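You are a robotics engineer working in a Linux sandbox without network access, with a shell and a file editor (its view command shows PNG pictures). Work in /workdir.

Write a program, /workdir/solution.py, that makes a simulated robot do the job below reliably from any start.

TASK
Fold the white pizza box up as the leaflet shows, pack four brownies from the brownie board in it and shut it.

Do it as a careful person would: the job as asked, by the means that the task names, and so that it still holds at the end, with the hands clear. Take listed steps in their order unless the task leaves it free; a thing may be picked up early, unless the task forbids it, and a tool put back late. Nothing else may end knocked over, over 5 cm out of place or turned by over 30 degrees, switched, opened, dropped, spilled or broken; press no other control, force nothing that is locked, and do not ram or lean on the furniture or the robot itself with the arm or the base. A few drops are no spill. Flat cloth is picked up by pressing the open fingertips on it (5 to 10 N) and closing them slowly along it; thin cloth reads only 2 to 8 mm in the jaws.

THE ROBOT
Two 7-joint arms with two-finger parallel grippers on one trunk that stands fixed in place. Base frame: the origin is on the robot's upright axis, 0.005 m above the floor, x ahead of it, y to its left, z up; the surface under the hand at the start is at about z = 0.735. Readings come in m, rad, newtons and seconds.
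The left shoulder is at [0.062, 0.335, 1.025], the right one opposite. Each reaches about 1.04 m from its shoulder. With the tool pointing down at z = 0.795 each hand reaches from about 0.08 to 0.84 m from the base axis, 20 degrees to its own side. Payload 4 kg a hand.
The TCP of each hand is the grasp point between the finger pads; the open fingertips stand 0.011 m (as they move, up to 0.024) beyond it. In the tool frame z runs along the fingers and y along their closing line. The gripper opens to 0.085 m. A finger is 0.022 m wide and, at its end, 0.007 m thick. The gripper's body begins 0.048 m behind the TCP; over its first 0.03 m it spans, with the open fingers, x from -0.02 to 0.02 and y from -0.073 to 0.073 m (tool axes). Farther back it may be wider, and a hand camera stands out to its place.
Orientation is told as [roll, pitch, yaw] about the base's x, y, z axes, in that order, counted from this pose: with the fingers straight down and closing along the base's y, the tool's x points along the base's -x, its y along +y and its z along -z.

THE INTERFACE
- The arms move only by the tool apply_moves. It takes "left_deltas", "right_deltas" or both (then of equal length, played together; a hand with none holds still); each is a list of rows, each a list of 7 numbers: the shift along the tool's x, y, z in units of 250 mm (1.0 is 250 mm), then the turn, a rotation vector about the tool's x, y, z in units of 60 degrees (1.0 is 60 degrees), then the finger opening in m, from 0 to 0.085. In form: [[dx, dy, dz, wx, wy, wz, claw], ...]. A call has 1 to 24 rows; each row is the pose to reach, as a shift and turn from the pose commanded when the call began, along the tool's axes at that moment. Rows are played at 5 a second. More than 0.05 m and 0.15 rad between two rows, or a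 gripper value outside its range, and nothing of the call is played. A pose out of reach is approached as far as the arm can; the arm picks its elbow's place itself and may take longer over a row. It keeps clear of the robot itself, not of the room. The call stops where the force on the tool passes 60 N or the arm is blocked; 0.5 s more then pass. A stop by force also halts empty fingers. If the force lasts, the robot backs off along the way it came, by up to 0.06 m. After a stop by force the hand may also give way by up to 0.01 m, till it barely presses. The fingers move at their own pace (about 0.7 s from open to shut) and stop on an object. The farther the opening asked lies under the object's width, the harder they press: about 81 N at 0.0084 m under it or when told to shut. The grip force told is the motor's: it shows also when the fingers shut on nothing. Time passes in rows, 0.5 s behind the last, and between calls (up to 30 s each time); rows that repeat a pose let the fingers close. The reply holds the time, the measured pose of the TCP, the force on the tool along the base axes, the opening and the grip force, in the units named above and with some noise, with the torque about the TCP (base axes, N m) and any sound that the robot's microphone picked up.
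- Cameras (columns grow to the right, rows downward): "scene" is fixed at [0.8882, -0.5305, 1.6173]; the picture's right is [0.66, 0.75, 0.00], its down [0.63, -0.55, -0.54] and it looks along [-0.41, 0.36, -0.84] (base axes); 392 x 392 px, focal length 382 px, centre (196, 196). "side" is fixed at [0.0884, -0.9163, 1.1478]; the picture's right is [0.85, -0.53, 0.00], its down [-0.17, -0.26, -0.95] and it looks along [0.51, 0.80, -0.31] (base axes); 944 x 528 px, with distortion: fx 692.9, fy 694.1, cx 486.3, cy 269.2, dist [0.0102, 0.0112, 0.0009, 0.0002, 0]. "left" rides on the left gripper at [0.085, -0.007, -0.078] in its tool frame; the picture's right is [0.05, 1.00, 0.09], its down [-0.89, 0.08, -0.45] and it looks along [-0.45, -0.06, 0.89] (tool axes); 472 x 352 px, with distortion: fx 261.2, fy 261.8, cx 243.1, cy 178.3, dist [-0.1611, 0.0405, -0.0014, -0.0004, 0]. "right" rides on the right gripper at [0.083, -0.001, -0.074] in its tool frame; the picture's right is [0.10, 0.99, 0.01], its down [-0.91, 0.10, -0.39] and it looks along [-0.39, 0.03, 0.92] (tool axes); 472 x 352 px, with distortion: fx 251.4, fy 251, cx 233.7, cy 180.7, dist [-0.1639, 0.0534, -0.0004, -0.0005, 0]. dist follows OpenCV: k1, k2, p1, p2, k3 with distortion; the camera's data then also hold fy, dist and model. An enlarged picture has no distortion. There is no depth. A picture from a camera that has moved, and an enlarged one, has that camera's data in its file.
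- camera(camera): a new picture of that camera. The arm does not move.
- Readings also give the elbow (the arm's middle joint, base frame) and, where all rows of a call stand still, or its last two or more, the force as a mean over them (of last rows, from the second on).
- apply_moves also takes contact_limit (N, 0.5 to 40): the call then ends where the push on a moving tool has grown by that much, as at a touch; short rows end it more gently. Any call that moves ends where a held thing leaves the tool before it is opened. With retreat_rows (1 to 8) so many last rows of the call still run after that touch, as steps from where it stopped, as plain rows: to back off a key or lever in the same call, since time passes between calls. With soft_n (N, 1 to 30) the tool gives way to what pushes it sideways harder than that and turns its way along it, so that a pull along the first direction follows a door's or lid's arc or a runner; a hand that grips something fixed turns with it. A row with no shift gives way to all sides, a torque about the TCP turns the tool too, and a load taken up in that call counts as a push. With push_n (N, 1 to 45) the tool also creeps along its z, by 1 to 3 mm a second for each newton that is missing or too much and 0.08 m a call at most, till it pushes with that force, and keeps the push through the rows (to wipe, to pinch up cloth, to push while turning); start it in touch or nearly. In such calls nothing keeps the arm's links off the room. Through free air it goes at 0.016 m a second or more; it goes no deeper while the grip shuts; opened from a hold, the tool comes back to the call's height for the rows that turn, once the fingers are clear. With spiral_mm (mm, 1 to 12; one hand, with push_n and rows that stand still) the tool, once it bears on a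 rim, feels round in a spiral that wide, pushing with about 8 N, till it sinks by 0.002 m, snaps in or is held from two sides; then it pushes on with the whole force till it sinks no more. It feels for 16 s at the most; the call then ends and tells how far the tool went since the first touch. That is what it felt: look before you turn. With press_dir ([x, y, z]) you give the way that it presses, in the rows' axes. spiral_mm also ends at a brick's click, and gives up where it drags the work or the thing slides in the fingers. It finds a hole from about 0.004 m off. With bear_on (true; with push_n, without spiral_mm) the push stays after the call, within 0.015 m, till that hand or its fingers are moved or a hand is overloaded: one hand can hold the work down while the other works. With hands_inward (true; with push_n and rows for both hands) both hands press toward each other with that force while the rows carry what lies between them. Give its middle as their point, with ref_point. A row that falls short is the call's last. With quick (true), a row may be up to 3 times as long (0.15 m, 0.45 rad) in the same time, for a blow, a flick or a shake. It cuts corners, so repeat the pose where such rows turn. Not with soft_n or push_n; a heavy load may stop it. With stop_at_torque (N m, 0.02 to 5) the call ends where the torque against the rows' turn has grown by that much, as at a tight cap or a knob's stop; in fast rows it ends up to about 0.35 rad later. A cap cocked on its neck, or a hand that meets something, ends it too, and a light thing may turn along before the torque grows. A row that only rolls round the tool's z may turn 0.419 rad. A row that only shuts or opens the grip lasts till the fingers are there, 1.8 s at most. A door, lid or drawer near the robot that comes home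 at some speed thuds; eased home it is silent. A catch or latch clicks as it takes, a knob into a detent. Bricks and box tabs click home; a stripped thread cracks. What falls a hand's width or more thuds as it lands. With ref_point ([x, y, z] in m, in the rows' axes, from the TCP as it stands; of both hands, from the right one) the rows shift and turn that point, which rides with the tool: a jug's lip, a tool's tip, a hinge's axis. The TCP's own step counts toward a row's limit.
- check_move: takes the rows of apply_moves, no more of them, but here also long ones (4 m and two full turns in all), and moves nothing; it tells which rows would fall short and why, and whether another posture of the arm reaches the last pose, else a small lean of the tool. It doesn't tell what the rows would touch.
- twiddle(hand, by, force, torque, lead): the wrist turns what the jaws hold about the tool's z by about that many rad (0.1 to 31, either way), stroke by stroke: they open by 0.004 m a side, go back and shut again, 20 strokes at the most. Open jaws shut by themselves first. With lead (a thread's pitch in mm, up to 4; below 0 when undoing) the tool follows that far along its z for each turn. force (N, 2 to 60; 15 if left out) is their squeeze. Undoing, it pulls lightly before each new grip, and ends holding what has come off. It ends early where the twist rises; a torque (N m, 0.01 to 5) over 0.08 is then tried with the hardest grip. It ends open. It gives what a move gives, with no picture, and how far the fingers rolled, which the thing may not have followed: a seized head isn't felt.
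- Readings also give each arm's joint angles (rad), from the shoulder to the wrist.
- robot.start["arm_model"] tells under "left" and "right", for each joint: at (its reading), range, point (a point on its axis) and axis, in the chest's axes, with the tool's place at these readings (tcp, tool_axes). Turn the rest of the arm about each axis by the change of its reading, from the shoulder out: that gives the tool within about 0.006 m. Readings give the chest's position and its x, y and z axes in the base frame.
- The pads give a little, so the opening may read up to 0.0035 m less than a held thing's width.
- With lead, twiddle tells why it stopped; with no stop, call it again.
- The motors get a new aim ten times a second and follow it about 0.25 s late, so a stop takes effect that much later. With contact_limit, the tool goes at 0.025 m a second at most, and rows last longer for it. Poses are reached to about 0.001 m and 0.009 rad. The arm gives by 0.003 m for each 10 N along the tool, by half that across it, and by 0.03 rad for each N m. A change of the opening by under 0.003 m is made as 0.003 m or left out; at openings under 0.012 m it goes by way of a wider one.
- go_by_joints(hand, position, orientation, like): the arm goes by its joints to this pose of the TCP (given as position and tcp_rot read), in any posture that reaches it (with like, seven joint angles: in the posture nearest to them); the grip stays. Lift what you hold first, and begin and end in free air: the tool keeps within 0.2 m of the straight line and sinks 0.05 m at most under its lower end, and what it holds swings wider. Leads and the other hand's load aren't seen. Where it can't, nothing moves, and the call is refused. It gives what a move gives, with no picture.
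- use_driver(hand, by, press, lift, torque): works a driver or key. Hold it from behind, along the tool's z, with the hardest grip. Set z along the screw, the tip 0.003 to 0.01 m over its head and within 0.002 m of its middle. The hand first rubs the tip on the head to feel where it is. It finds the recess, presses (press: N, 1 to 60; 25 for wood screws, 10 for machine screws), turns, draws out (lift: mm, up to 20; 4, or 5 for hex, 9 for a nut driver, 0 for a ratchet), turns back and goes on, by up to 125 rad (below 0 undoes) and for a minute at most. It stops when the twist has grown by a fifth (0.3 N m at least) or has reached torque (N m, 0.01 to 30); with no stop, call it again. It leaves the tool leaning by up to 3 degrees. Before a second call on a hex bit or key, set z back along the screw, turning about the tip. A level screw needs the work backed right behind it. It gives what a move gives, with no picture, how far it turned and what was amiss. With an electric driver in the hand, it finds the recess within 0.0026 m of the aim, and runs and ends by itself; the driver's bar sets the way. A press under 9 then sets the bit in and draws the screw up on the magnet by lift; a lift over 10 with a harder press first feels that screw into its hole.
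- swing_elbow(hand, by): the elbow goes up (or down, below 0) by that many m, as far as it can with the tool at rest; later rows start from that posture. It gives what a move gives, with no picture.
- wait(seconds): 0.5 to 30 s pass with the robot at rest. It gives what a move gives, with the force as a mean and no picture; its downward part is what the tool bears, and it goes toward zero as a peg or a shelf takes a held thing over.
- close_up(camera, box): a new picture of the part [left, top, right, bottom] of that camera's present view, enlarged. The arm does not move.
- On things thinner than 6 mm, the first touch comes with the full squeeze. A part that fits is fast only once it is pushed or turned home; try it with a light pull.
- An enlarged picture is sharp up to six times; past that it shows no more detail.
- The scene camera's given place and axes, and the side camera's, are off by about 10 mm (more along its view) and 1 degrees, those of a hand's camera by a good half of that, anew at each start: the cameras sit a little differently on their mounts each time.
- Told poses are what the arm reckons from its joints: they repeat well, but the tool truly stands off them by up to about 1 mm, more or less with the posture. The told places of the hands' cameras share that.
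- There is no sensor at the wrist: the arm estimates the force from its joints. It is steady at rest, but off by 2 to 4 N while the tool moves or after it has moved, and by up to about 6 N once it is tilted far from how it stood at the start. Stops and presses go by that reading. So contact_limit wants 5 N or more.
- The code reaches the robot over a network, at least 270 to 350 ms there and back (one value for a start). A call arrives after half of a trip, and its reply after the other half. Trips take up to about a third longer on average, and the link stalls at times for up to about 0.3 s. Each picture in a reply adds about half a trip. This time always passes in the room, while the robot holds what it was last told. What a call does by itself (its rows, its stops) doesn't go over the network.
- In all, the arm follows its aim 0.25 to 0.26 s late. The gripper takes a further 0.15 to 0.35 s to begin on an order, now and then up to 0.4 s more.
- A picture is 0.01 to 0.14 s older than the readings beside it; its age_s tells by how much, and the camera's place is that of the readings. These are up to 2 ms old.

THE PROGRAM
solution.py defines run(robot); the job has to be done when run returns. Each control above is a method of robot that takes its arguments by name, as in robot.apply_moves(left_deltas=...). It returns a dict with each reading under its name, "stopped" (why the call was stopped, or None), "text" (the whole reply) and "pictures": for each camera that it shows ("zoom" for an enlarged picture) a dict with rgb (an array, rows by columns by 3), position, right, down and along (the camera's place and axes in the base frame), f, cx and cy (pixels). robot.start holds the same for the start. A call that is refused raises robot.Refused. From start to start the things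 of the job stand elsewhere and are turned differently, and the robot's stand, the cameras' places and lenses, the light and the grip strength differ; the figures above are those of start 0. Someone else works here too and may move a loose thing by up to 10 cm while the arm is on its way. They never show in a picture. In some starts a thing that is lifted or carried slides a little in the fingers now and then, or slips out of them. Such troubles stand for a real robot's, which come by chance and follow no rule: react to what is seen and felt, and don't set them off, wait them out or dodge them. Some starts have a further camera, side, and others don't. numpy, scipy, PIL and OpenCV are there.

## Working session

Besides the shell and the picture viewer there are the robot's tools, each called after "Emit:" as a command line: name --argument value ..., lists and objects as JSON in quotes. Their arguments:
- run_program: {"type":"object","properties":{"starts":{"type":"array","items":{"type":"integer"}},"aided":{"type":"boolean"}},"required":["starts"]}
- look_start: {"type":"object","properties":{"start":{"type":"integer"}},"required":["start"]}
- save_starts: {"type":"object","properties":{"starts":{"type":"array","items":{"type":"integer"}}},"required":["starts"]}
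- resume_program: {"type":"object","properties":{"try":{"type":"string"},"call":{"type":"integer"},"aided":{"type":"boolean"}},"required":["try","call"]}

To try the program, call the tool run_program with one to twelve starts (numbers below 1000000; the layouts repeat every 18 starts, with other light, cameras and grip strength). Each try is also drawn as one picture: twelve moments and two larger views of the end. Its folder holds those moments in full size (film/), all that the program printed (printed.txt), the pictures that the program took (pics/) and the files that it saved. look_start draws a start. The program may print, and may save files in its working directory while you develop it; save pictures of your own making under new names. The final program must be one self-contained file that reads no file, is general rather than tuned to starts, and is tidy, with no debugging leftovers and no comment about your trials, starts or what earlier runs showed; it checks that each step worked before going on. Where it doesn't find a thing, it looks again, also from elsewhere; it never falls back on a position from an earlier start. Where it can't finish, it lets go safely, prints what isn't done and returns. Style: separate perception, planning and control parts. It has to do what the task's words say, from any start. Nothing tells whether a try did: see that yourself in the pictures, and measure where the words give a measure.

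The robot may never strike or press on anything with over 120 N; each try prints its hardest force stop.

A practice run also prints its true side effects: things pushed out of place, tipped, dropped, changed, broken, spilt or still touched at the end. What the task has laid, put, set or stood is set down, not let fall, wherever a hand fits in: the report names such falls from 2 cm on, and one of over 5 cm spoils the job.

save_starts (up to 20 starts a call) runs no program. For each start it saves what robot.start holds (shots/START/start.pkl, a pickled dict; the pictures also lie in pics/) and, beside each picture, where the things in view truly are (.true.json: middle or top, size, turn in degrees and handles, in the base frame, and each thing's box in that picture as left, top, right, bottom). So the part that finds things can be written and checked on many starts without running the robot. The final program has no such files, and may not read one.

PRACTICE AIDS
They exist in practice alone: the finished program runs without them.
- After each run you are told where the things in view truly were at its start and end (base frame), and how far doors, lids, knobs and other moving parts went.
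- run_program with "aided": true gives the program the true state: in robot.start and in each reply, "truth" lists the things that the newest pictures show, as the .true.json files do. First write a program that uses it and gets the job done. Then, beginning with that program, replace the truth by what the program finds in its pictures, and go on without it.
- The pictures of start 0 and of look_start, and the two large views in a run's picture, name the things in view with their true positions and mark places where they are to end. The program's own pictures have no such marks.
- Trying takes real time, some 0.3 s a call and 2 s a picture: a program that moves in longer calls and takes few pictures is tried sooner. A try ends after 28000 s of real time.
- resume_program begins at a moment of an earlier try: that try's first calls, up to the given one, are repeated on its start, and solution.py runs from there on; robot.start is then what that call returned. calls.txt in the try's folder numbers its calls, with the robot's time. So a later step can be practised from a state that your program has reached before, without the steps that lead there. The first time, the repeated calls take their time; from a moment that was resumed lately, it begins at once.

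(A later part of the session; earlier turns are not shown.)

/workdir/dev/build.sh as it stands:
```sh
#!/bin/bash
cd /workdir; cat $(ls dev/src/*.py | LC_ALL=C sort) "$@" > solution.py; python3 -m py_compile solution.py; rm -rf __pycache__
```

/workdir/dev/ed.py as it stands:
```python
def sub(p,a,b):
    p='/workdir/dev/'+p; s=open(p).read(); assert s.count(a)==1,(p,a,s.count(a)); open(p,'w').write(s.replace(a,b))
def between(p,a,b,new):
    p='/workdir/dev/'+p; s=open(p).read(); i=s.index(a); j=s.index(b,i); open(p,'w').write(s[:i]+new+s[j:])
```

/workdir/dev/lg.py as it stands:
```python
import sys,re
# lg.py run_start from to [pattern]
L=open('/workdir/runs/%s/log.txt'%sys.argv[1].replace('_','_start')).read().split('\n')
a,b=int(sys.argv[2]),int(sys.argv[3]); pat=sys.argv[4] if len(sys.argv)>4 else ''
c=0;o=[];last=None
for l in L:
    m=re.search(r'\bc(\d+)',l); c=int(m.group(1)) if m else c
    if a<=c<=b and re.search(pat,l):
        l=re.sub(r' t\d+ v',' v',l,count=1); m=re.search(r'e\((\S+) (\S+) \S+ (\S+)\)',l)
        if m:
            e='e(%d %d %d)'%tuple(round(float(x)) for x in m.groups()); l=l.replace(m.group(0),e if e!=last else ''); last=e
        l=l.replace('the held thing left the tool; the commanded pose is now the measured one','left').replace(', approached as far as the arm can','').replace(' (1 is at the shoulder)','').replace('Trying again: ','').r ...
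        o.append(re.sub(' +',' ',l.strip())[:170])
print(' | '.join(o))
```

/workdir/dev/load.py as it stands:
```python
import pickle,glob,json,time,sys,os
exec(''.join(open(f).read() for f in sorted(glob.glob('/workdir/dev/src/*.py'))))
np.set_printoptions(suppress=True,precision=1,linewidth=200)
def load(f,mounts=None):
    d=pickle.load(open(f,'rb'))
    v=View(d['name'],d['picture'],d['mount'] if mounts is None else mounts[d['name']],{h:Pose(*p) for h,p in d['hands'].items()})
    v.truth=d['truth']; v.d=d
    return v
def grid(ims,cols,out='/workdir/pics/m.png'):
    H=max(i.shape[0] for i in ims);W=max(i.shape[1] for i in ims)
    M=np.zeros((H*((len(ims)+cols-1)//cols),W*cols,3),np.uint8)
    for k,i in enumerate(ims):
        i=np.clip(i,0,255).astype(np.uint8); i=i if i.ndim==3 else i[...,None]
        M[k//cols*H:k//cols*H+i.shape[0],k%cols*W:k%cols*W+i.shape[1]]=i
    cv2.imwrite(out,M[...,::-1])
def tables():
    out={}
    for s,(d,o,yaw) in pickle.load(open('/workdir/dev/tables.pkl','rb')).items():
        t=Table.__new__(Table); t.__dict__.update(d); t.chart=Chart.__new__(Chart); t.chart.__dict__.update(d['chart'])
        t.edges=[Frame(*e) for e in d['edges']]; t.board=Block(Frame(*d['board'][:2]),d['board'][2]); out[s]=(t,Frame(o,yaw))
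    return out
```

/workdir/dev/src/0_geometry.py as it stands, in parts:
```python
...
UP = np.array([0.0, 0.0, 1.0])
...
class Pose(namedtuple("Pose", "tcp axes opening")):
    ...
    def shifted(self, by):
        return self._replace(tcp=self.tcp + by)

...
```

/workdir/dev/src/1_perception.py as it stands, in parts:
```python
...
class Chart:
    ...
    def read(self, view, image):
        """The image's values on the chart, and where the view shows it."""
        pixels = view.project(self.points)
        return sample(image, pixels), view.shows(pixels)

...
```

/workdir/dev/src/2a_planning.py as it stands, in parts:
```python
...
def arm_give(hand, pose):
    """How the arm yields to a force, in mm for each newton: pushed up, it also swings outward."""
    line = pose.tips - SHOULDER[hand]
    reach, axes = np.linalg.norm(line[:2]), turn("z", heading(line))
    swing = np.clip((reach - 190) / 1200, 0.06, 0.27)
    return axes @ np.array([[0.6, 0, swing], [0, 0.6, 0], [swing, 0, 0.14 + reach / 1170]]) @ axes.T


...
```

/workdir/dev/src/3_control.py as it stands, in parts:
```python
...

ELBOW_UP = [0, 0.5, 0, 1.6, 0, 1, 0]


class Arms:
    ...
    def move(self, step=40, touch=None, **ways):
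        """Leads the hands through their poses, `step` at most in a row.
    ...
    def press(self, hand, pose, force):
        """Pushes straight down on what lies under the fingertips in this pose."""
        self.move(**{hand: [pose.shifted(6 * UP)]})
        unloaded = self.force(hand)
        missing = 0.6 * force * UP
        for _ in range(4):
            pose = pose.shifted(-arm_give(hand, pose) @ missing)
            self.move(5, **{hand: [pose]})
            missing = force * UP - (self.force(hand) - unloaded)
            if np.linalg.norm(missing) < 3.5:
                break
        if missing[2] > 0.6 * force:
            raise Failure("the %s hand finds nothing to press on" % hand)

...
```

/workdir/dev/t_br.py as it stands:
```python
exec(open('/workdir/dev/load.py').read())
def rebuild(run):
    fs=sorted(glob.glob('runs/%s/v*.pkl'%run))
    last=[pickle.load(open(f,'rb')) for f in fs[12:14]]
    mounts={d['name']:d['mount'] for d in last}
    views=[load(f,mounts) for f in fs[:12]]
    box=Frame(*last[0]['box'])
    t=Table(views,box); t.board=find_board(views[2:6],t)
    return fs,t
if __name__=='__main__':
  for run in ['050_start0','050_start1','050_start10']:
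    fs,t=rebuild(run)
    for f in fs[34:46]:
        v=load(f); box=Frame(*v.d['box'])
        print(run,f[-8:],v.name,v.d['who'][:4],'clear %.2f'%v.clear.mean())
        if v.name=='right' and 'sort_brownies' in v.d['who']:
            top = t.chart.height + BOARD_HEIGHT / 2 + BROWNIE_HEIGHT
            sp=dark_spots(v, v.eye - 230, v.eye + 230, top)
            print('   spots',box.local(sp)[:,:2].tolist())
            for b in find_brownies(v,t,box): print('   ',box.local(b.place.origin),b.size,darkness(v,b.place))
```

```bash
cd /workdir && sed -n 1,32p runs/142_start86/log.txt | cut -c1-250; sed -n 30,42p runs/142_start86/calls.txt | cut -c1-300; cat dev/src/2a_planning.py
```

```text
c0 slide_to_station ? 'NoneType' object has no attribute 'origin'
c31 t67 v14 locate 1.00 e(-0.4 1.3 0.8 0.0) 
c31 t67 v14 survey 523,272,747,-51 e(-0.4 1.3 0.8 0.0) 
c31 t67 v14 slide_to_station 523,272,747,-51 e(-0.4 1.3 0.8 0.0) 
  ! c38 stopped in row 1 (right hand): the arm was blocked; the commanded pose is now the measured one 
c38 t82 v16 begin 0,0,0 gl1.00 e(0.4 0.7 0.8 0.0) 
c38 t82 v16 raise_side [-9] e(0.4 0.7 0.8 0.0) 
PRINT c38 Trying again: an arm was stopped: stopped in row 1 (right hand): the arm was blocked; the commanded pose is now the measured one.
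c44 t93 v18 locate 1.00 e(-0.6 1.1 0.8 0.0) 
c44 t93 v18 slide_to_station 524,272,747,-51 e(-0.6 1.1 0.8 0.0) 
  ! c51 stopped in row 1 (right hand): the arm was blocked; the commanded pose is now the measured one 
c51 t108 v20 begin -1,1,1 gl1.00 e(0.2 0.5 0.8 0.0) 
c51 t108 v20 raise_side [-9] e(0.2 0.5 0.8 0.0) 
PRINT c51 Trying again: an arm was stopped: stopped in row 1 (right hand): the arm was blocked; the commanded pose is now the measured one.
c57 t119 v22 locate 1.00 e(-0.4 0.6 0.8 0.0) 
c57 t119 v22 slide_to_station 524,272,747,-51 e(-0.4 0.6 0.8 0.0) 
  ! c64 stopped in row 1 (right hand): the arm was blocked; the commanded pose is now the measured one 
c64 t133 v24 begin -1,0,0 gl1.00 e(0.2 1.3 0.8 0.0) 
c64 t133 v24 raise_side [-9] e(0.2 1.3 0.8 0.0) 
PRINT c64 Trying again: an arm was stopped: stopped in row 1 (right hand): the arm was blocked; the commanded pose is now the measured one.
c70 t144 v26 locate 1.00 e(-0.5 0.6 0.8 -0.0) 
c70 t144 v26 slide_to_station 524,272,747,-51 e(-0.5 0.6 0.8 -0.0) 
  ! c77 stopped in row 1 (right hand): the arm was blocked; the commanded pose is now the measured one 
c77 t159 v28 begin -1,0,2 gl1.00 e(0.1 1.4 0.8 -0.0) 
c77 t159 v28 raise_side [-9] e(0.1 1.4 0.8 -0.0) 
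PRINT c77 Trying again: an arm was stopped: stopped in row 1 (right hand): the arm was blocked; the commanded pose is now the measured one.
c83 t170 v30 locate 1.00 e(-0.5 0.8 0.8 -0.1) 
c83 t170 v30 slide_to_station 525,272,747,-51 e(-0.5 0.8 0.8 -0.1) 
c89 t182 v32 begin -1,0,31 gl1.00 e(-0.5 0.8 0.8 -0.1) 
c97 t209 v32 play l w60.4 g0 e(7.4 0.9 0.8 -0.1) LS=80
c102 t219 v34 locate 1.00 e(0.2 0.7 0.8 -0.4) 
c102 t219 v34 raise_side [84] e(0.2 0.7 0.8 -0.4) 
30 67.7 s camera
31 68.2 s camera
32 74.1 s apply_moves
33 74.5 s camera
34 75.0 s camera
35 77.3 s apply_moves
36 79.2 s apply_moves
37 80.8 s apply_moves
38 82.3 s apply_moves
39 83.8 s apply_moves
40 86.0 s apply_moves
41 88.0 s apply_moves
42 93.7 s apply_moves

# ------------------------------------------------------------------------- planning

Stroke = namedtuple("Stroke", "poses step dwell", defaults=(40, 0))
SHOULDER = {"left": np.array([60.0, 335.0, 1025.0]), "right": np.array([60.0, -335.0, 1025.0])}
UPPER_ARM, FOREARM, WRIST = 421.0, 314.0, 310.0


def divided(start, poses, step, most_turn=0.14):
    """The way through the poses, cut into rows."""
    rows = []
    for pose in poses:
        rotation = Rotation.from_matrix(start.axes.T @ pose.axes).as_rotvec()
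        shift = pose.tcp - start.tcp
        count = int(np.ceil(max(np.linalg.norm(shift) / step, np.linalg.norm(rotation) / most_turn, 0.5) - 1e-6))
        rows += [Pose(start.tcp + shift * k / count,
                      start.axes @ Rotation.from_rotvec(rotation * k / count).as_matrix(), pose.opening)
                 for k in range(1, count)] + [pose]
        start = pose
    return rows


def lean_and_roll(hand, pose):
    """The hand's lean as a rotation vector, and its camera's heading, counted round from the arm's."""
    axis = np.cross(UP, -pose.axes[:, 2])
    lean = axis / max(np.linalg.norm(axis), 1e-9) * np.arccos(np.clip(-pose.axes[2, 2], -1, 1))
    camera = heading(Rotation.from_rotvec(-lean).apply(pose.axes[:, 0]))
    arm = heading(pose.tcp - WRIST * pose.axes[:, 2] - SHOULDER[hand])
    return lean, arm + wrap(camera - arm)


def free_way(hand, start, goal):
    """Poses on the straight line to the goal, on which the camera never faces its shoulder."""
    (lean0, roll0), (lean1, roll1) = lean_and_roll(hand, start), lean_and_roll(hand, goal)
    count = int(abs(roll1 - roll0) // 60) + 1
    return [Pose(start.tcp + (goal.tcp - start.tcp) * t,
                 Rotation.from_rotvec(lean0 + (lean1 - lean0) * t).as_matrix()
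                 @ turn("z", roll0 + (roll1 - roll0) * t + 180) @ TOOL_DOWN, goal.opening)
            for t in np.arange(1, count) / count] + [goal]


def elbows(hand, wrists):
    """Where the elbow stands for these wrist places, if it is as high as it can be."""
    line = wrists - SHOULDER[hand]
    length = np.linalg.norm(line, axis=-1, keepdims=True)
    way = line / length
    along = np.clip((length ** 2 + UPPER_ARM ** 2 - FOREARM ** 2) / (2 * length), -UPPER_ARM, UPPER_ARM)
    across = UP - way * way[..., 2:]
    across /= np.linalg.norm(across, axis=-1, keepdims=True)
    return SHOULDER[hand] + along * way + np.sqrt(UPPER_ARM ** 2 - along ** 2) * across


def reach_margin(hand, poses, shifts=np.zeros(3)):
    """How much reach is left at the worst of the poses, for each shift of them; a degree counts 2 mm."""
    fingers, camera = (np.array([pose.axes[:, k] for pose in poses]) for k in (2, 0))
    wrists = np.array([pose.tcp for pose in poses]) - WRIST * fingers + np.asarray(shifts)[..., None, :]
    length = np.linalg.norm(wrists - SHOULDER[hand], axis=-1)
    forearm = wrists - elbows(hand, wrists)
    forearm /= np.linalg.norm(forearm, axis=-1, keepdims=True)
    bend = np.degrees(np.arccos(np.clip((forearm * fingers).sum(axis=-1), -1, 1)))
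    roll = np.degrees(np.arctan2((forearm * np.cross(fingers, camera)).sum(axis=-1), (forearm * camera).sum(axis=-1)))
    roll_left = 172 - np.abs(roll) + 3 * np.maximum(25 - bend, 0)
    return np.min([733 - length, length - 250, 3 * (116 - bend), 2 * roll_left], axis=(0, -1))


def arm_give(hand, pose):
    """How the arm yields to a force, in mm for each newton: pushed up, it also swings outward."""
    line = pose.tips - SHOULDER[hand]
    reach, axes = np.linalg.norm(line[:2]), turn("z", heading(line))
    swing = np.clip((reach - 190) / 1200, 0.06, 0.27)
    return axes @ np.array([[0.6, 0, swing], [0, 0.6, 0], [swing, 0, 0.14 + reach / 1170]]) @ axes.T


def arm_spheres(hand, pose):
    wrist = pose.tcp - WRIST * pose.axes[:, 2]
    elbow = elbows(hand, wrist)
    links = np.vstack([np.linspace(SHOULDER[hand], elbow, 8), np.linspace(elbow, wrist, 7)])
    middles, radii = pose.spheres()
    return np.vstack([middles, links]), np.concatenate([radii, np.full(len(links), 52)])


def arm_gaps(hand, poses, other_poses):
    """The room between one arm in all these poses and the other arm in each of its own."""
    middles, radii = (np.concatenate(part) for part in zip(*(arm_spheres(hand, pose) for pose in poses)))
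    others = [arm_spheres(OTHER[hand], pose) for pose in other_poses]
    return [(cdist(middles, other) - radii[:, None] - other_radii).min() + 30 for other, other_radii in others]


def poses_of(strokes):
    return [pose for stroke in strokes for pose in stroke.poses]


def survey_poses(hand, shift):
    side, y = (1, 300) if hand == "left" else (-1, -200)
    room = Frame(shift)
    return [room.hand(560, y, 1150, 0, 85, 45, 180), room.hand(480, y, 1060, 0, 85, 10, 180),
            room.hand(460, y, 1060, side * 85, 85)]


def rest_pose(hand):
    return Frame().hand(480, 400 if hand == "left" else -250, 1020, -60 if hand == "left" else 60, 85)


def lookout_poses(spot, height):
    """Both hands over a spot, their cameras facing each other."""
    middle = Frame((np.clip(spot[0], 420, 640), np.clip(spot[1], 40, 250), spot[2]), -90)
    return {hand: middle.hand(side * 125, 0, height, outward(-side), 85, 15, outward(side))
            for hand, side in zip(HANDS, BOTH)}


def overhead_pose(spot):
    """The right hand's camera looks straight down on this spot."""
    return Frame(spot, -15).hand(0, -40, 235, 90, 85, 22, -90)


def search_spots(board, box):
    """The board, then the way from it to the box and the ground on both sides, as far as the arm gets."""
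    way = np.linspace(board, box, 4)
    beside = [spot + (shift, 0, 0) for spot in way[::2] for shift in (120, -120)] + [board - (0, 120, 0)]
    return [board] + [spot for spot in [*way[1:], *beside] if reach_margin("right", [overhead_pose(spot)]) > 0]


def hover_pose(hand, spot, height, swing=0.0, lean=0.0):
    """Over a spot or as near as the arm gets at ease, the camera swung out of the arm's line."""
    line = (spot - SHOULDER[hand]) * (1, 1, 0)
    length = np.linalg.norm(line)
    x, y, _ = SHOULDER[hand] + line * np.clip(length, 400 + 330 * sind(lean), 620 + 330 * sind(lean)) / length
    return Frame((x, y, spot[2]), heading(line) + swing).hand(0, 0, height, 0, 85, lean, 180)
```

```bash
cd /workdir && python3 - <<'E'
import re
E
python3 dev/resume.py 142_86:14:35 '
work=best_side(j.table,j.box,list(BOTH))[1]
holding = pressing_pose(j.box, *best_stance(j.table, j.box, work))
_print(work.hand, holding.tips, A.pose("right").tips, A.pose("left").tips)
_print(A.reply["text"])
r0=A.robot.r
class P:
    def __getattr__(s,n):
        def c(**k):
            r=getattr(r0,n)(**k); _print(n,{a:np.round(np.array(b)[:,:3]*250,1).tolist() for a,b in k.items() if "delt" in a}, r["stopped"], r["right_position"], r["right_ft_force"], r["right_joint angles"], r["right_elbow"], r["left_elbow"]); return r
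        return c
A.robot=P()
try: A.press("right",holding,HOLDING_FORCE)
finally: _print(A.reply["text"])
'
```

```text
[('142_86:14:35', 77.3)]
```

```bash
cd /workdir && python3 dev/resume.py 142_86:14:34 '
work=best_side(j.table,j.box,list(BOTH))[1]
holding = pressing_pose(j.box, *best_stance(j.table, j.box, work))
_print(work.hand, holding.tips, A.pose("right").tips, A.pose("left").tips)
r0=A.robot.r
class P:
    def __getattr__(s,n):
        def c(**k):
            r=getattr(r0,n)(**k); _print(n,{a:np.round(np.array(b)[-1:,:3]*250,1).tolist() for a,b in k.items() if "delt" in a}, r["stopped"], r["right_position"], r["right_ft_force"], r["right_joint angles"], r["right_elbow"], r["left_elbow"]); return r
        return c
A.robot=P()
try: A.press("right",holding,HOLDING_FORCE)
finally: _print(A.reply["text"][:300])
'
```

```text
[('142_86:14:34', 75.0)]
```

Emit:
resume_program --try "142_start86" --call 34 --aided true

```text
start 86: the program ran to its end; ended at 82 s after 4 calls; force stops 0; side effects: treat box is still touched; picture: runs/143_start86/film.png
truly, at the start (base frame, m): white pizza box middle [0.524, 0.273, 0.749], turned -51.0 degrees; brownie middle [0.468, -0.218, 0.772], turned -157.0 degrees; white pizza box inside top [0.525, 0.274, 0.75], turned -51.0 degrees; brownie middle [0.396, -0.164, 0.772], turned -39.0 degrees; brownie middle [0.526, -0.166, 0.772], turned 129.0 degrees; brownie middle [0.459, -0.117, 0.772], turned -142.0 degrees; white pizza box front wall middle [0.447, 0.211, 0.749], turned to -0.0 degrees (shut 90.0, open 0.0); white pizza box wall top middle [0.428, 0.195, 0.749], turned to -0.0 degrees (shut 90.0, open 0.0); white pizza box left side middle [0.456, 0.357, 0.749], turned to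 0.0 degrees (shut 90.0, open 0.0); white pizza box left front ear middle [0.378, 0.293, 0.749], turned to -0.0 degrees (shut 90.0, open 0.0); white pizza box inner wall middle [0.409, 0.18, 0.749], turned to 0.0 degrees (shut 90.0, open 0.0); brownie board middle [0.474, -0.17, 0.753], turned 139.0 degrees; white pizza box right side middle [0.592, 0.189, 0.749], turned to 0.0 degrees (shut 90.0, open 0.0); white pizza box back wall middle [0.6, 0.334, 0.749], turned to -0.0 degrees (shut 90.0, open 0.0); white pizza box right front ear middle [0.514, 0.126, 0.749], turned to -0.0 degrees (shut 90.0, open 0.0); white pizza box left back ear middle [0.532, 0.418, 0.749], turned to 0.0 degrees (shut 90.0, open 0.0)
truly, at the end (base frame, m): white pizza box middle [0.524, 0.273, 0.749], turned -51.0 degrees; brownie middle [0.468, -0.218, 0.772], turned -157.0 degrees; white pizza box inside top [0.525, 0.274, 0.75], turned -51.0 degrees; brownie middle [0.396, -0.164, 0.772], turned -39.0 degrees; brownie middle [0.526, -0.166, 0.772], turned 129.0 degrees; brownie middle [0.459, -0.117, 0.772], turned -142.0 degrees; white pizza box right side middle [0.592, 0.189, 0.749], turned to 0.0 degrees (shut 90.0, open 0.0); white pizza box front wall middle [0.447, 0.211, 0.749], turned to 0.0 degrees (shut 90.0, open 0.0); white pizza box right front ear middle [0.514, 0.126, 0.749], turned to 0.0 degrees (shut 90.0, open 0.0); white pizza box back wall middle [0.6, 0.335, 0.749], turned to 0.0 degrees (shut 90.0, open 0.0); white pizza box right back ear middle [0.667, 0.25, 0.749], turned to 0.0 degrees (shut 90.0, open 0.0); white pizza box left side middle [0.456, 0.357, 0.749], turned to 0.0 degrees (shut 90.0, open 0.0); white pizza box wall top middle [0.428, 0.195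, 0.749], turned to -0.0 degrees (shut 90.0, open 0.0); white pizza box inner wall middle [0.409, 0.18, 0.749], turned to -0.0 degrees (shut 90.0, open 0.0); white pizza box left back ear middle [0.532, 0.418, 0.749], turned to 0.0 degrees (shut 90.0, open 0.0); white pizza box left front ear middle [0.378, 0.293, 0.749], turned to 0.0 degrees (shut 90.0, open 0.0)
truly, parts that move: white pizza box front wall turns from 90 (shut) to 0 (open) degrees: -0 at the start, -0 to -0 on the way, 0 at the end; white pizza box wall top turns from 90 (shut) to 0 (open) degrees: -0 at the start, -0 to -0 on the way, -0 at the end; white pizza box left side turns from 90 (shut) to 0 (open) degrees: 0 at the start, 0 to 0 on the way, 0 at the end; white pizza box left front ear turns from 90 (shut) to 0 (open) degrees: -0 at the start, -0 to -0 on the way, 0 at the end; white pizza box inner wall turns from 90 (shut) to 0 (open) degrees: 0 at the start, 0 to 0 on the way, -0 at the end; white pizza box right side turns from 90 (shut) to 0 (open) degrees: 0 at the start, 0 to 0 on the way, 0 at the end; white pizza box back wall turns from 90 (shut) to 0 (open) degrees: -0 at the start, -0 to -0 on the way, 0 at the end; white pizza box right front ear turns from 90 (shut) to 0 (open) degrees: -0 at the start, -0 to -0 on the way, 0 at the end
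left [548.4 240.8 754.3] [549.1 239.8 857.2] [455.2 356.6 856.3]
apply_moves {'right_deltas': [[39.8, 0.7, 88.4]]} None [0.5493, 0.2312, 0.7805] [-1.6, 1.2, -1.7] [0.698, 1.154, 0.0, 0.859, -0.469, 0.949, -1.871] [0.3581, -0.0871, 1.1949] [0.2149, 0.3959, 1.41]
apply_moves {'right_deltas': [[13.2, 4.4, 19.2]]} None [0.5479, 0.2306, 0.7756] [-3.3, -1.4, 18.4] [0.693, 1.148, -0.012, 0.897, -0.478, 0.906, -1.845] [0.3589, -0.0891, 1.1971] [0.2149, 0.3959, 1.41]
apply_moves {'right_deltas': [[9.4, 4.5, 10.2]]} None [0.5475, 0.2302, 0.7755] [-1.8, -0.4, 30.3] [0.686, 1.136, -0.024, 0.935, -0.485, 0.866, -1.82] [0.3591, -0.092, 1.202] [0.2149, 0.3959, 1.41]
apply_moves {'right_deltas': [[2.9, 1.1, 2.4]]} None [0.5475, 0.2301, 0.7755] [-1.5, 1.9, 32.1] [0.682, 1.133, -0.028, 0.944, -0.489, 0.855, -1.812] [0.3588, -0.094, 1.2029] [0.2149, 0.3959, 1.41]
time: 81.7
left_position: [0.4534, 0.3579, 0.8753]
left_tcp_rot: [0.108, 0.004, -2.461]
left_ft_force: [-0.2, -2.2, 1.2]
left_wrist_torque: [0.38, -0.16, 0.0]
left_width: 0.0604
left_grip_force: 0.0
left_joint angles: [-0.37, 0.417, -0.297, 1.99, 0.045, 0.691, -0.613]
left_elbow: [0.2149, 0.3959, 1.
```

```bash
cd /workdir && python3 - <<'E'
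exec(open('dev/ed.py').read())
sub('src/3_control.py','''        missing = 0.6 * force * UP
        for _ in range(4):
            pose = pose.shifted(-arm_give(hand, pose) @ missing)
            self.move(5, **{hand: [pose]})
''','''        missing, give = 0.6 * force * UP, np.zeros(3)
        for _ in range(4):
            give += arm_give(hand, pose) @ missing
            give *= min(1, MOST_GIVE / np.linalg.norm(give))
            self.move(5, **{hand: [pose.shifted(-give)]})
''')
sub('src/3_control.py','''ELBOW_UP = [0, 0.5, 0, 1.6, 0, 1, 0]
''','''ELBOW_UP = [0, 0.5, 0, 1.6, 0, 1, 0]
MOST_GIVE = 32.0    # an arm that is held farther off its aim counts as blocked
''')
E
python3 dev/lg.py 142_91 400 470 'is_shut|PRINT|locate'; grep -h is_shut runs/142_*/log.txt runs/131_*/log.txt | cut -c1-60; echo; python3 dev/lg.py 142_92 270 520 'take|lift|PRINT|!|grip_force'; cat dev/show.py
```

```text
c405 v97 locate 0.99 e(0 0 0) | c427 v100 locate 1.00 | c429 v101 is_shut [0.87,0.0] | PRINT c429 the lid isn't shut. | c434 v103 locate 1.00 e(0 -1 0) | c453 v105 locate 1.00 e(0 0 0) | c455 v106 is_shut [0.0,0.0] | PRINT c455 Stopped: the lid isn't shut. Not done: shutting the box.
c407 t870 v95 is_shut [1.0, 0.87] e(0.0 -0.7 0.0 -0.3) 
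c409 t890 v95 is_shut [1.0, 1.0] e(0.2 -0.5 0.1 -0.1) 
c460 t984 v111 is_shut [1.0, 0.93] e(-0.1 0.1 0.8 0.1) 
c511 t1039 v116 is_shut [1.0, 0.93] e(-0.6 -0.3 0.6 -0.1) 
c412 t891 v95 is_shut [1.0, 1.0] e(0.4 -1.0 0.0 0.5) 
c437 t930 v102 is_shut [0.7, 1.0] e(0.3 -0.2 0.3 0.2) 
c411 t877 v95 is_shut [1.0, 1.0] e(-0.0 -0.1 0.3 0.1) 
c429 t943 v101 is_shut [0.87, 0.0] e(0.1 -0.5 0.3 -0.3) 
c455 t1004 v106 is_shut [0.0, 0.0] e(-0.4 -0.5 0.3 -0.2) 
c552 t1092 v137 is_shut [1.0, 1.0] e(0.2 -0.5 0.8 -0.5) 
c415 t924 v95 is_shut [1.0, 1.0] e(-1.0 -0.6 -0.1 0.3) 
c471 t1016 v107 is_shut [1.0, 1.0] e(1.3 0.4 0.2 0.4) 
c539 t1059 v130 is_shut [1.0, 1.0] e(-0.7 0.3 0.9 -0.6) 
c405 t896 v95 is_shut [1.0, 1.0] e(1.2 -1.0 0.6 0.3) 
c436 t927 v102 is_shut [1.0, 0.73] e(0.3 -0.5 0.4 -0.1) 
c414 t867 v95 is_shut [1.0, 1.0] e(-0.0 -0.7 0.5 -0.6) 
c419 t943 v99 is_shut [1.0, 1.0] e(0.7 -0.6 0.3 0.2) 
c439 t934 v102 is_shut [1.0, 1.0] e(0.9 -0.5 0.1 -0.3) 
c412 t851 v95 is_shut [1.0, 0.93] e(0.6 -0.8 0.9 -0.2) 
c430 t915 v102 is_shut [1.0, 1.0] e(-0.2 -1.0 0.6 0.2) 
c416 t907 v95 is_shut [1.0, 1.0] e(-0.7 -0.8 0.4 -0.2) 
c423 t901 v102 is_shut [1.0, 1.0] e(-1.3 -0.5 0.5 -0.4) 
c403 t883 v95 is_shut [1.0, 1.0] e(0.1 -1.2 0.6 0.2) 
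c409 t896 v95 is_shut [1.0, 1.0] e(0.1 -1.1 0.6 0.3) 

PRINT c292 the brownie isn't where it was. | c311 v72 take sq3.7 (0,-1,14 y0 s48.2/48 t0) e(0 -1 0) | ! c313 stopped in row 6 (right hand): left | c316 v74 lift 10.5 g2.0(0,0,15 y0 s44.5/48 t0) | PRINT c316 the brownie slips in the fingers. | c335 v79 take sq4.1 (0,0,14 y0 s48.2/48 t0) e(0 0 0) | c339 v81 lift 3.0 g3.5(0,0,15 y0 s44.5/48 t0) | PRINT c339 the brownie slips in the fingers. | ! c357 stopped in row 1 (right hand): left | c359 v86 take sq4.1 (0,0,15 y0 s48.2/48 t0) | c363 v88 lift 9.5 g1.4(1,0,15 y0 s53.0/48 t0) | PRINT c363 the brownie slips in the fingers. | c383 v93 take sq6.1 (-1,1,14 y0 s48.2/48 t0) | c386 v95 lift 0.5 g1.5(-1,-1,25 y0 s42.1/48 t0) | c388 v95 grip_force 0.6(0,-1,15 y0 s42.1/48 t0) | c392 v95 grip_force 1.0(0,-2,15 y0 s41.7/48 t0) | ! c411 stopped in row 1 (right hand): left | c414 v100 take sq5.7 (0,1,15 y0 s48.2/48 t0) | c417 v102 lift 0.0 g0.6(0,1,24 y0 s42.5/48 t0) | c419 v102 grip_force 1.0(0,-1,15 y0 s42.5/48 t0) | ! c439 stopped in row 1 (right hand): left | c441 v107 take sq6.9 (-1,0,14 y0 s48.2/48 t0) e(0 -1 0) | c445 v109 lift 4.5 g1.7(0,1,15 y0 s41.7/48 t0) | PRINT c445 the brownie slips in the fingers. | ! c464 stopped in row 1 (right hand): left | c466 v114 take sq7.6 (-1,0,15 y0 s48.2/48 t0) e(0 0 0) | c470 v116 lift 5.0 g2.4(0,0,15 y0 s40.2/48 t0) | PRINT c470 the brownie slips in the fingers. | c490 v121 take sq11.1 (0,3,15 y0 s48.2/48 t0) | c493 v123 lift 0.0 g0.9(0,3,24 y0 s37.1/48 t0) | c494 v123 grip_force 0.9(0,1,15 y0 s37.1/48 t0) | c515 v128 take sq11.9 (0,0,15 y0 s48.2/48 t0) | c518 v130 lift 0.0 g3.7(0,0,24 y0 s36.3/48 t0) | c519 v130 grip_force 3.5(0,-3,15 y0 s36.3/48 t0)
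exec(open('/workdir/dev/load.py').read())
# usage: show.py cols scale run:idx,idx ...
ims=[]
for a in sys.argv[3:]:
    r,ks=a.split(':')
    for k in ks.split(','):
        fs=sorted(glob.glob('runs/%s/v*.pkl'%r.replace('_','_start'))); d=pickle.load(open(fs[int(k)],'rb')); im=np.array(d['picture']['rgb'],np.uint8)
        im=cv2.resize(im,None,fx=float(sys.argv[2]),fy=float(sys.argv[2]),interpolation=cv2.INTER_CUBIC)
        cv2.putText(im,r+':'+k,(3,12),0,0.4,(0,255,0)); ims.append(im)
grid(ims,int(sys.argv[1]))
```

```bash
cd /workdir && python3 dev/show.py 3 1 142_91:100,105 142_89:100 142_84:93,94 131_73:101; cat dev/src/1_perception.py
```

```text
# ----------------------------------------------------------------------- perception

Edges = namedtuple("Edges", "points normals")


def edges(*parts, pitch=5.0):
    """Points along lines given as (corners, height, sides), with normals that point off the card."""
    points, normals = [], []
    for corners, height, sides in parts:
        for a, b in zip(np.array(corners[:-1], float), np.array(corners[1:], float)):
            length = np.linalg.norm(b - a)
            way = (b - a) / length
            for along, side in itertools.product(np.arange(3, length - 2.5, pitch), sides):
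                x, y = a + along * way
                points.append((side * x, y, height))
                normals.append((side * way[1], -way[0], 0))
    return Edges(np.array(points), np.array(normals))


FLAT_PARTS = {"front": (FRONT_CUT, CARD, BOTH), "lid": (LID_CUT, CARD, BOTH),
              -1: (SIDE_CUT, CARD, [-1]), 1: (SIDE_CUT, CARD, [1])}
FLAT_BLANK = edges(*FLAT_PARTS.values())
TRAY_PARTS = {"front rim": ([(0, -78.6), (80, -78.6)], RIM, BOTH), "side rims": ([(86, -68), (86, 68)], RIM, BOTH),
              "foot": ([(0, -77.5), (87.5, -77.5), (87.5, 68)], 0, BOTH)}
FRONT_RIM = edges(TRAY_PARTS["front rim"])
BACK_RIM = edges(([(80, 79), (0, 79)], RIM, BOTH))


def sample(image, pixels):
    """Values of a one-channel image between its pixels."""
    return ndimage.map_coordinates(image, [pixels[..., 1], pixels[..., 0]], order=1, mode="nearest")


class View:
    """A picture with its camera. `mount` corrects the camera's told place: a shift and a turn."""

    def __init__(self, name, picture, mount, hands):
        self.name, self.mount = name, mount
        self.rgb = np.asarray(picture["rgb"], np.float32)
        self.origin = np.array(picture["position"]) * 1000
        self.axes = np.column_stack([picture[key] for key in ("right", "down", "along")])
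        self.focal = np.array([picture["f"], picture.get("fy", picture["f"])])
        self.centre = np.array([picture["cx"], picture["cy"]]) - 0.5
        self.dist = np.array(picture.get("dist", np.zeros(5)), float)
        smooth = cv2.GaussianBlur(self.rgb, (0, 0), 0.7)
        self.blue = smooth[..., 2]
        self.grey = smooth.mean(axis=2)
        self.warmth = np.log((smooth[..., 0] + 6) / (self.blue + 6))
        self.clear = self.unhidden(hands)

    @property
    def eye(self):
        return self.origin + self.axes @ self.mount[:3]

    def camera_axes(self, mount):
        return self.axes @ Rotation.from_rotvec(np.radians(mount[3:])).as_matrix()

    def project(self, points, mount=None):
        """Pixels of points in the base frame; far off the picture for those it can't show."""
        mount = self.mount if mount is None else mount
        seen = (points - self.origin - self.axes @ mount[:3]) @ self.camera_axes(mount)
        depth = np.maximum(seen[..., 2], 1.0)
        x, y = seen[..., 0] / depth, seen[..., 1] / depth
        k1, k2, p1, p2, k3 = self.dist
        r2 = np.minimum(x * x + y * y, 2.4)
        radial = 1 + r2 * (k1 + r2 * (k2 + r2 * k3))
        skew = 2 * np.clip(p1 * y + p2 * x, -0.01, 0.01)
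        bent = np.stack([x * (radial + skew) + p2 * r2, y * (radial + skew) + p1 * r2], axis=-1)
        return bent * self.focal + self.centre

    def rays(self, pixels):
        """Unit vectors in the base frame through these pixels."""
        bent = (np.asarray(pixels, float).reshape(-1, 1, 2) - self.centre) / self.focal
        flat = cv2.undistortPoints(bent, np.eye(3), self.dist).reshape(-1, 2)
        rays = np.column_stack([flat, np.ones(len(flat))]) @ self.camera_axes(self.mount).T
        return rays / np.linalg.norm(rays, axis=1, keepdims=True)

    def on_level(self, pixels, height):
        rays = self.rays(pixels)
        return self.eye + rays * ((height - self.eye[2]) / np.minimum(rays[:, 2:], -0.05))

    def unhidden(self, hands, step=4):
        """Mask of the pixels that no hand covers."""
        rows, columns = self.grey.shape
        grid = np.stack(np.meshgrid(np.arange(step / 2, columns, step), np.arange(step / 2, rows, step)), axis=-1)
        rays = self.rays(grid)
        clear = np.ones(len(rays), bool)
        for hand, pose in hands.items():
            middles, radii = pose.spheres(body=hand != self.name)
            offsets = middles - self.eye
            along = rays @ offsets.T
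            clear &= ~((along > 0) & ((offsets ** 2).sum(axis=1) - along ** 2 < radii ** 2)).any(axis=1)
        coarse = clear.reshape(grid.shape[:2]).astype(np.float32)
        return cv2.resize(coarse, (columns, rows), interpolation=cv2.INTER_NEAREST)

    def shows(self, pixels):
        rows, columns = self.grey.shape
        within = (pixels >= 1).all(axis=-1) & (pixels < (columns - 2, rows - 2)).all(axis=-1)
        return within & (sample(self.clear, pixels) > 0.5)


class Chart:
    """A level grid of cells, on which pictures are laid out as seen from straight above."""

    def __init__(self, low, high, height, cell):
        self.low, self.height, self.cell = np.array(low[:2], float), height, cell
        x, y = np.meshgrid(np.arange(low[0], high[0], cell), np.arange(low[1], high[1], cell))
        self.points = np.stack([x, y, np.full(x.shape, float(height))], axis=-1)

    def cells(self, points):
        return (points[..., :2] - self.low) / self.cell

    def read(self, view, image):
        """The image's values on the chart, and where the view shows it."""
        pixels = view.project(self.points)
        return sample(image, pixels), view.shows(pixels)

    def paleness(self, view):
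        """From -1 on wood to 1 on things as colourless as the card; 0 where nothing is seen."""
        warmth, shown = self.read(view, view.warmth)
        if shown.sum() < 100:
            return np.zeros(shown.shape, np.float32)
        pale, wood = np.percentile(warmth[shown], (8, 85))
        step = np.clip((wood - pale) / 2, 0.08, 0.25)
        return (np.clip((pale + step - warmth) / (0.5 * step), -1, 1) * shown).astype(np.float32)


def search_shape(views, shape, low, high, table, yaws, cell=4.0, gap=7.0):
    """Rough place of card with these edges, its origin within low..high, and how well it matches."""
    reach = int(np.ceil((np.linalg.norm(shape.points[:, :2], axis=1).max() + gap) / cell)) + 1
    levels = []
    for level in np.unique(shape.points[:, 2]):
        chart = Chart(np.array(low) - reach * cell, np.array(high) + reach * cell, table + level, cell)
        pale = np.clip(sum(chart.paleness(view) for view in views), -1, 1)
        levels.append((shape.points[:, 2] == level, cv2.GaussianBlur(pale, (0, 0), 0.8)))
    best = (-np.inf, None)
    for yaw in yaws:
        score = 0
        for chosen, pale in levels:
            stencil = np.zeros((2 * reach + 1, 2 * reach + 1), np.float32)
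            for side in (1, -1):
                spots = (shape.points[chosen] - side * gap * shape.normals[chosen]) @ turn("z", yaw).T
                column, row = (np.round(spots[:, :2] / cell).astype(int) + reach).T
                np.add.at(stencil, (row, column), side / (2 * len(shape.points)))
            score = score + cv2.matchTemplate(pale, stencil, cv2.TM_CCORR)
        row, column = np.unravel_index(score.argmax(), score.shape)
        if score[row, column] > best[0]:
            best = (score[row, column], Frame((low[0] + column * cell, low[1] + row * cell, table), yaw))
    return best[1], best[0]


Sighting = namedtuple("Sighting", "view points pixels normals scale lengthwise found")


def sight_edges(view, shape, place, leeway):
    """Where the picture shows the card ending, within `leeway` of each expected edge point."""
    pixels = view.project(place.at(shape.points))
    tangents = view.project(place.at(shape.points + np.cross(UP, shape.normals))) - pixels
    normals = tangents[:, ::-1] * (1, -1) / (np.linalg.norm(tangents, axis=1, keepdims=True) + 1e-9)
    scale = ((view.project(place.at(shape.points + shape.normals)) - pixels) * normals).sum(axis=1)
    normals, scale = normals * np.sign(scale)[:, None], np.abs(scale)
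    span = np.clip(leeway * scale, 2, 30)
    ends = (span + 3)[:, None] * normals
    heights, outside = shape.points[:, 2], ((place.local(view.eye) - shape.points) * shape.normals).sum(axis=1)
    against_table = (heights == CARD) | ((heights > CARD) == (outside < 10))
    usable = against_table & view.shows(pixels - ends) & view.shows(pixels + ends) & (scale > 0.15)
    points, pixels, normals, scale, span = (v[usable] for v in (shape.points, pixels, normals, scale, span))

    steps = np.arange(-36, 36.1, 0.5)
    lines = pixels[:, None] + steps[None, :, None] * normals[:, None]
    beside = normals[:, None, ::-1] * (1, -1)
    blue, warmth = (np.mean([sample(image, lines + k * beside) for k in (-1.5, 0, 1.5)], axis=0)
                    for image in (view.blue, view.warmth))
    drop = np.roll(blue, 1, axis=1) - np.roll(blue, -1, axis=1)
    warming = np.roll(warmth, -7, axis=1) - np.roll(warmth, 5, axis=1)
    merit = drop * np.clip(warming / 0.15, 0, 1) * (np.abs(steps) <= span[:, None])
    merit *= (drop >= np.roll(drop, 1, axis=1)) & (drop > np.roll(drop, -1, axis=1))
    line, best = np.arange(len(points)), merit.argmax(axis=1)
    before, peak, after = (drop[line, best + k] for k in (-1, 0, 1))
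    offset = steps[best] + 0.25 * (after - before) / np.maximum(2 * peak - before - after, 1e-6)
    found = merit[line, best] > 0.04 * blue[line, best]
    return Sighting(view, points[found], (pixels + offset[:, None] * normals)[found], normals[found],
                    scale[found], np.abs(shape.normals[usable, 0]) > 0.7, found)


def splayed(points, by):
    """The side rims lean in or out a little, and a shut lid ends short of them."""
    x, y, z = points.T
    return np.column_stack([x + by * x / SIDE_X * (z > CARD), y, z])


def misfit(sighting, place, splay, mount=None):
    """Distances in pixels between the sighted edges and those of card at this place."""
    expected = sighting.view.project(place.at(splayed(sighting.points, splay)), mount)
    return ((sighting.pixels - expected) * sighting.normals).sum(axis=1)


def tolerance(sighting):
    """In pixels; a rim may show by either face of the card."""
    return np.maximum(1.2, np.where(sighting.points[:, 2] > CARD, CARD, 2) * sighting.scale)


MOUNT_DOUBT = np.array([6, 6, 9, 0.7, 0.7, 0.7])


def fit_shape(views, shape, place, leeways=(8, 4, 2.5), table_doubt=0.01, calibrate=False):
    """Exact place of card with these edges, and the share of them, lengthwise and across, that agree.

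    The table's height may give by about `table_doubt`. With `calibrate`, the cameras'
    mounts are fitted too and are corrected in place.
    """
    mounts = {view.name: view.mount for view in views} if calibrate else {}
    table, splay = place.origin[2], 0.0

    def unpack(values):
        return Frame(values[:3], values[3]), values[4], dict(zip(mounts, values[5:].reshape(-1, 6)))

    def errors(values):
        frame, splay, tried = unpack(values)
        off = np.concatenate([misfit(s, frame, splay, tried.get(s.view.name)) for s in sightings])
        off = np.sign(off) * slack * np.sqrt(np.log1p((off / slack) ** 2))
        return np.concatenate([off, [(values[2] - table) / table_doubt, splay], (values[:4] - start[:4]) / 30]
                              + [mount / MOUNT_DOUBT for mount in tried.values()])

    for leeway in leeways:
        shape = shape._replace(points=splayed(shape.points, splay))
        sightings = [sight_edges(view, shape, place, leeway) for view in views]
        slack = leeway / 4
        start = np.concatenate([place.origin, [place.yaw, 0], *mounts.values()])
        place, splay, fitted = unpack(least_squares(errors, start, x_scale="jac", max_nfev=25).x)
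        for name, mount in fitted.items():
            mounts[name][:] = mount
    sought = np.concatenate([s.lengthwise for s in sightings])
    agreeing = np.concatenate([s.lengthwise[s.found][np.abs(misfit(s, place, splay)) < tolerance(s)] for s in sightings])
    return place, min((agreeing == way).sum() / max((sought == way).sum(), 15) for way in (False, True))


def share_seen(views, shape, place, leeway):
    """The share of the edges in sight that lie where they are expected."""
    found = np.concatenate([sight_edges(view, shape, place, leeway).found for view in views])
    return found.sum() / max(len(found), 10)


def edge_contrast(view, frame, ends):
    """How clearly the view shows a cut edge between these ends, on card that faces the frame's x."""
    contrasts = []
    for face in (-CARD / 2, CARD / 2):
        pixels = view.project(np.linspace(*frame.sub(face, 0).at(ends), 15))
        across = (pixels[-1] - pixels[0])[::-1] * (1, -1)
        across *= 1.2 / np.linalg.norm(across)
        step = np.log((sample(view.blue, pixels + across) + 10) / (sample(view.blue, pixels - across) + 10))
        contrasts.append(abs(np.median(step * view.shows(pixels))))
    return max(contrasts)


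def side_angle(views, box, side):
    """The angle at which a side wall's cut edge shows best."""
    def clarity(angle):
        ends = [(side * (SIDE_X + SIDE * cosd(angle)), y, 1.5 + SIDE * sind(angle)) for y in (-65, 65)]
        return sum(np.sqrt(edge_contrast(view, box, ends)) for view in views)

    return max(range(0, 130, 2), key=clarity)


def cut_clarity(view, starts, ends, inside):
    """How clearly card ends, turning darker and browner, on lines between these points. It lies toward `inside`."""
    pixels = view.project(np.linspace(starts, ends, 11))
    across = (pixels[-1] - pixels[0])[..., ::-1] * (1, -1)
    across *= ((view.project(inside) - pixels[5]) * across).sum(axis=-1, keepdims=True)
    across *= 1.6 / (np.linalg.norm(across, axis=-1, keepdims=True) + 1e-9)
    whiteness = np.log(view.blue + 10) - 2 * view.warmth
    step = (sample(whiteness, pixels + across) - sample(whiteness, pixels - across)) * view.shows(pixels)
    return np.sqrt(np.clip(np.median(step, axis=0), 0.1, None))


def front_angles(views, box):
    """The angles of the front wall and of its inner wall at which their cut edges show best."""
    wall, bend = np.mgrid[0:57:1.5, 0:112:1.5].reshape(2, -1)

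    def spot(y, along, share=1.0):
        x, z = on_inner_wall(wall, bend, along, -1.5)
        return front_frame(box).at(np.column_stack([share * x, np.full(len(x), y), share * z]))

    lines = [(spot(-28, INNER_WALL), spot(28, INNER_WALL), spot(0, 35))]
    for side in BOTH:
        lines += [(spot(33 * side, INNER_WALL + 3), spot(61 * side, INNER_WALL + 3), spot(47 * side, 35)),
                  (spot(81 * side, 44), spot(84 * side, 12), spot(70 * side, 28)),
                  (spot(85 * side, 0), spot(85 * side, 0, 0.3), spot(70 * side, 0, 0.6))]
    best = sum(cut_clarity(view, *line) for view in views for line in lines).argmax()
    return wall[best], bend[best]


def ear_contrast(views, box, side, end):
    """How clearly an ear's cut edge shows anywhere about square to its standing side wall."""
    walls = [box.sub(side * SIDE_X, end * EAR_Y, 1.5, axes=turn("y", side * lean)) for lean in range(-1, 15, 3)]
    return max(edge_contrast(view, wall.sub(0, 0, yaw=side * end * angle), [(0, end * 14, 41), (0, end * 33, 41)])
               for view, wall, angle in itertools.product(views, walls, range(63, 112, 3)))


def fold_clarity(views, crease, outline, angles):
    """How clearly a flap's cut edges show at each of these angles. The flat flap lies along the crease's x."""
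    angles = np.asarray(angles, float)[:, None]
    along, normal = (cosd(a) * crease.axes[:, 0] + sind(a) * crease.axes[:, 2] for a in (angles, angles + 90))
    clarity = 0
    for view in views:
        face = crease.origin + normal * CARD / 2 * np.sign(normal @ (view.eye - crease.origin))[:, None]
        corners = [face + x * along + y * crease.axes[:, 1] for x, y in outline]
        clarity += sum(cut_clarity(view, a, b, np.mean(corners, axis=0)) for a, b in zip(corners, corners[1:]))
    return clarity


Lid = namedtuple("Lid", "wall slope flap wings")


def lid_angles(views, box):
    """The angles of the open lid and its three flaps at which their cut edges show best."""
    angles = np.arange(-6, 115, 2)

    def best_at(wall, slope):
        lid = lid_frame(box, wall, slope).sub(0, 0, axes=turn("x", 90))
        flaps = [(lid.sub(0, LID, yaw=90), FLAP_OUTLINE)]
        flaps += [(lid.sub(side * WING_X, 0, yaw=outward(side)), WING_OUTLINE * (1, side)) for side in BOTH]
        clarity = np.array([fold_clarity(views, *flap, angles) for flap in flaps])
        flap, *wings = angles[clarity.argmax(axis=1)]
        return clarity.max(axis=1).sum(), Lid(wall, slope, flap, dict(zip(BOTH, wings)))

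    fits = (best_at(wall, wall + bend) for wall in range(0, 43, 3) for bend in np.arange(0.7 * wall, 52, 1.5))
    return max(fits, key=lambda fit: fit[0])[1]
```

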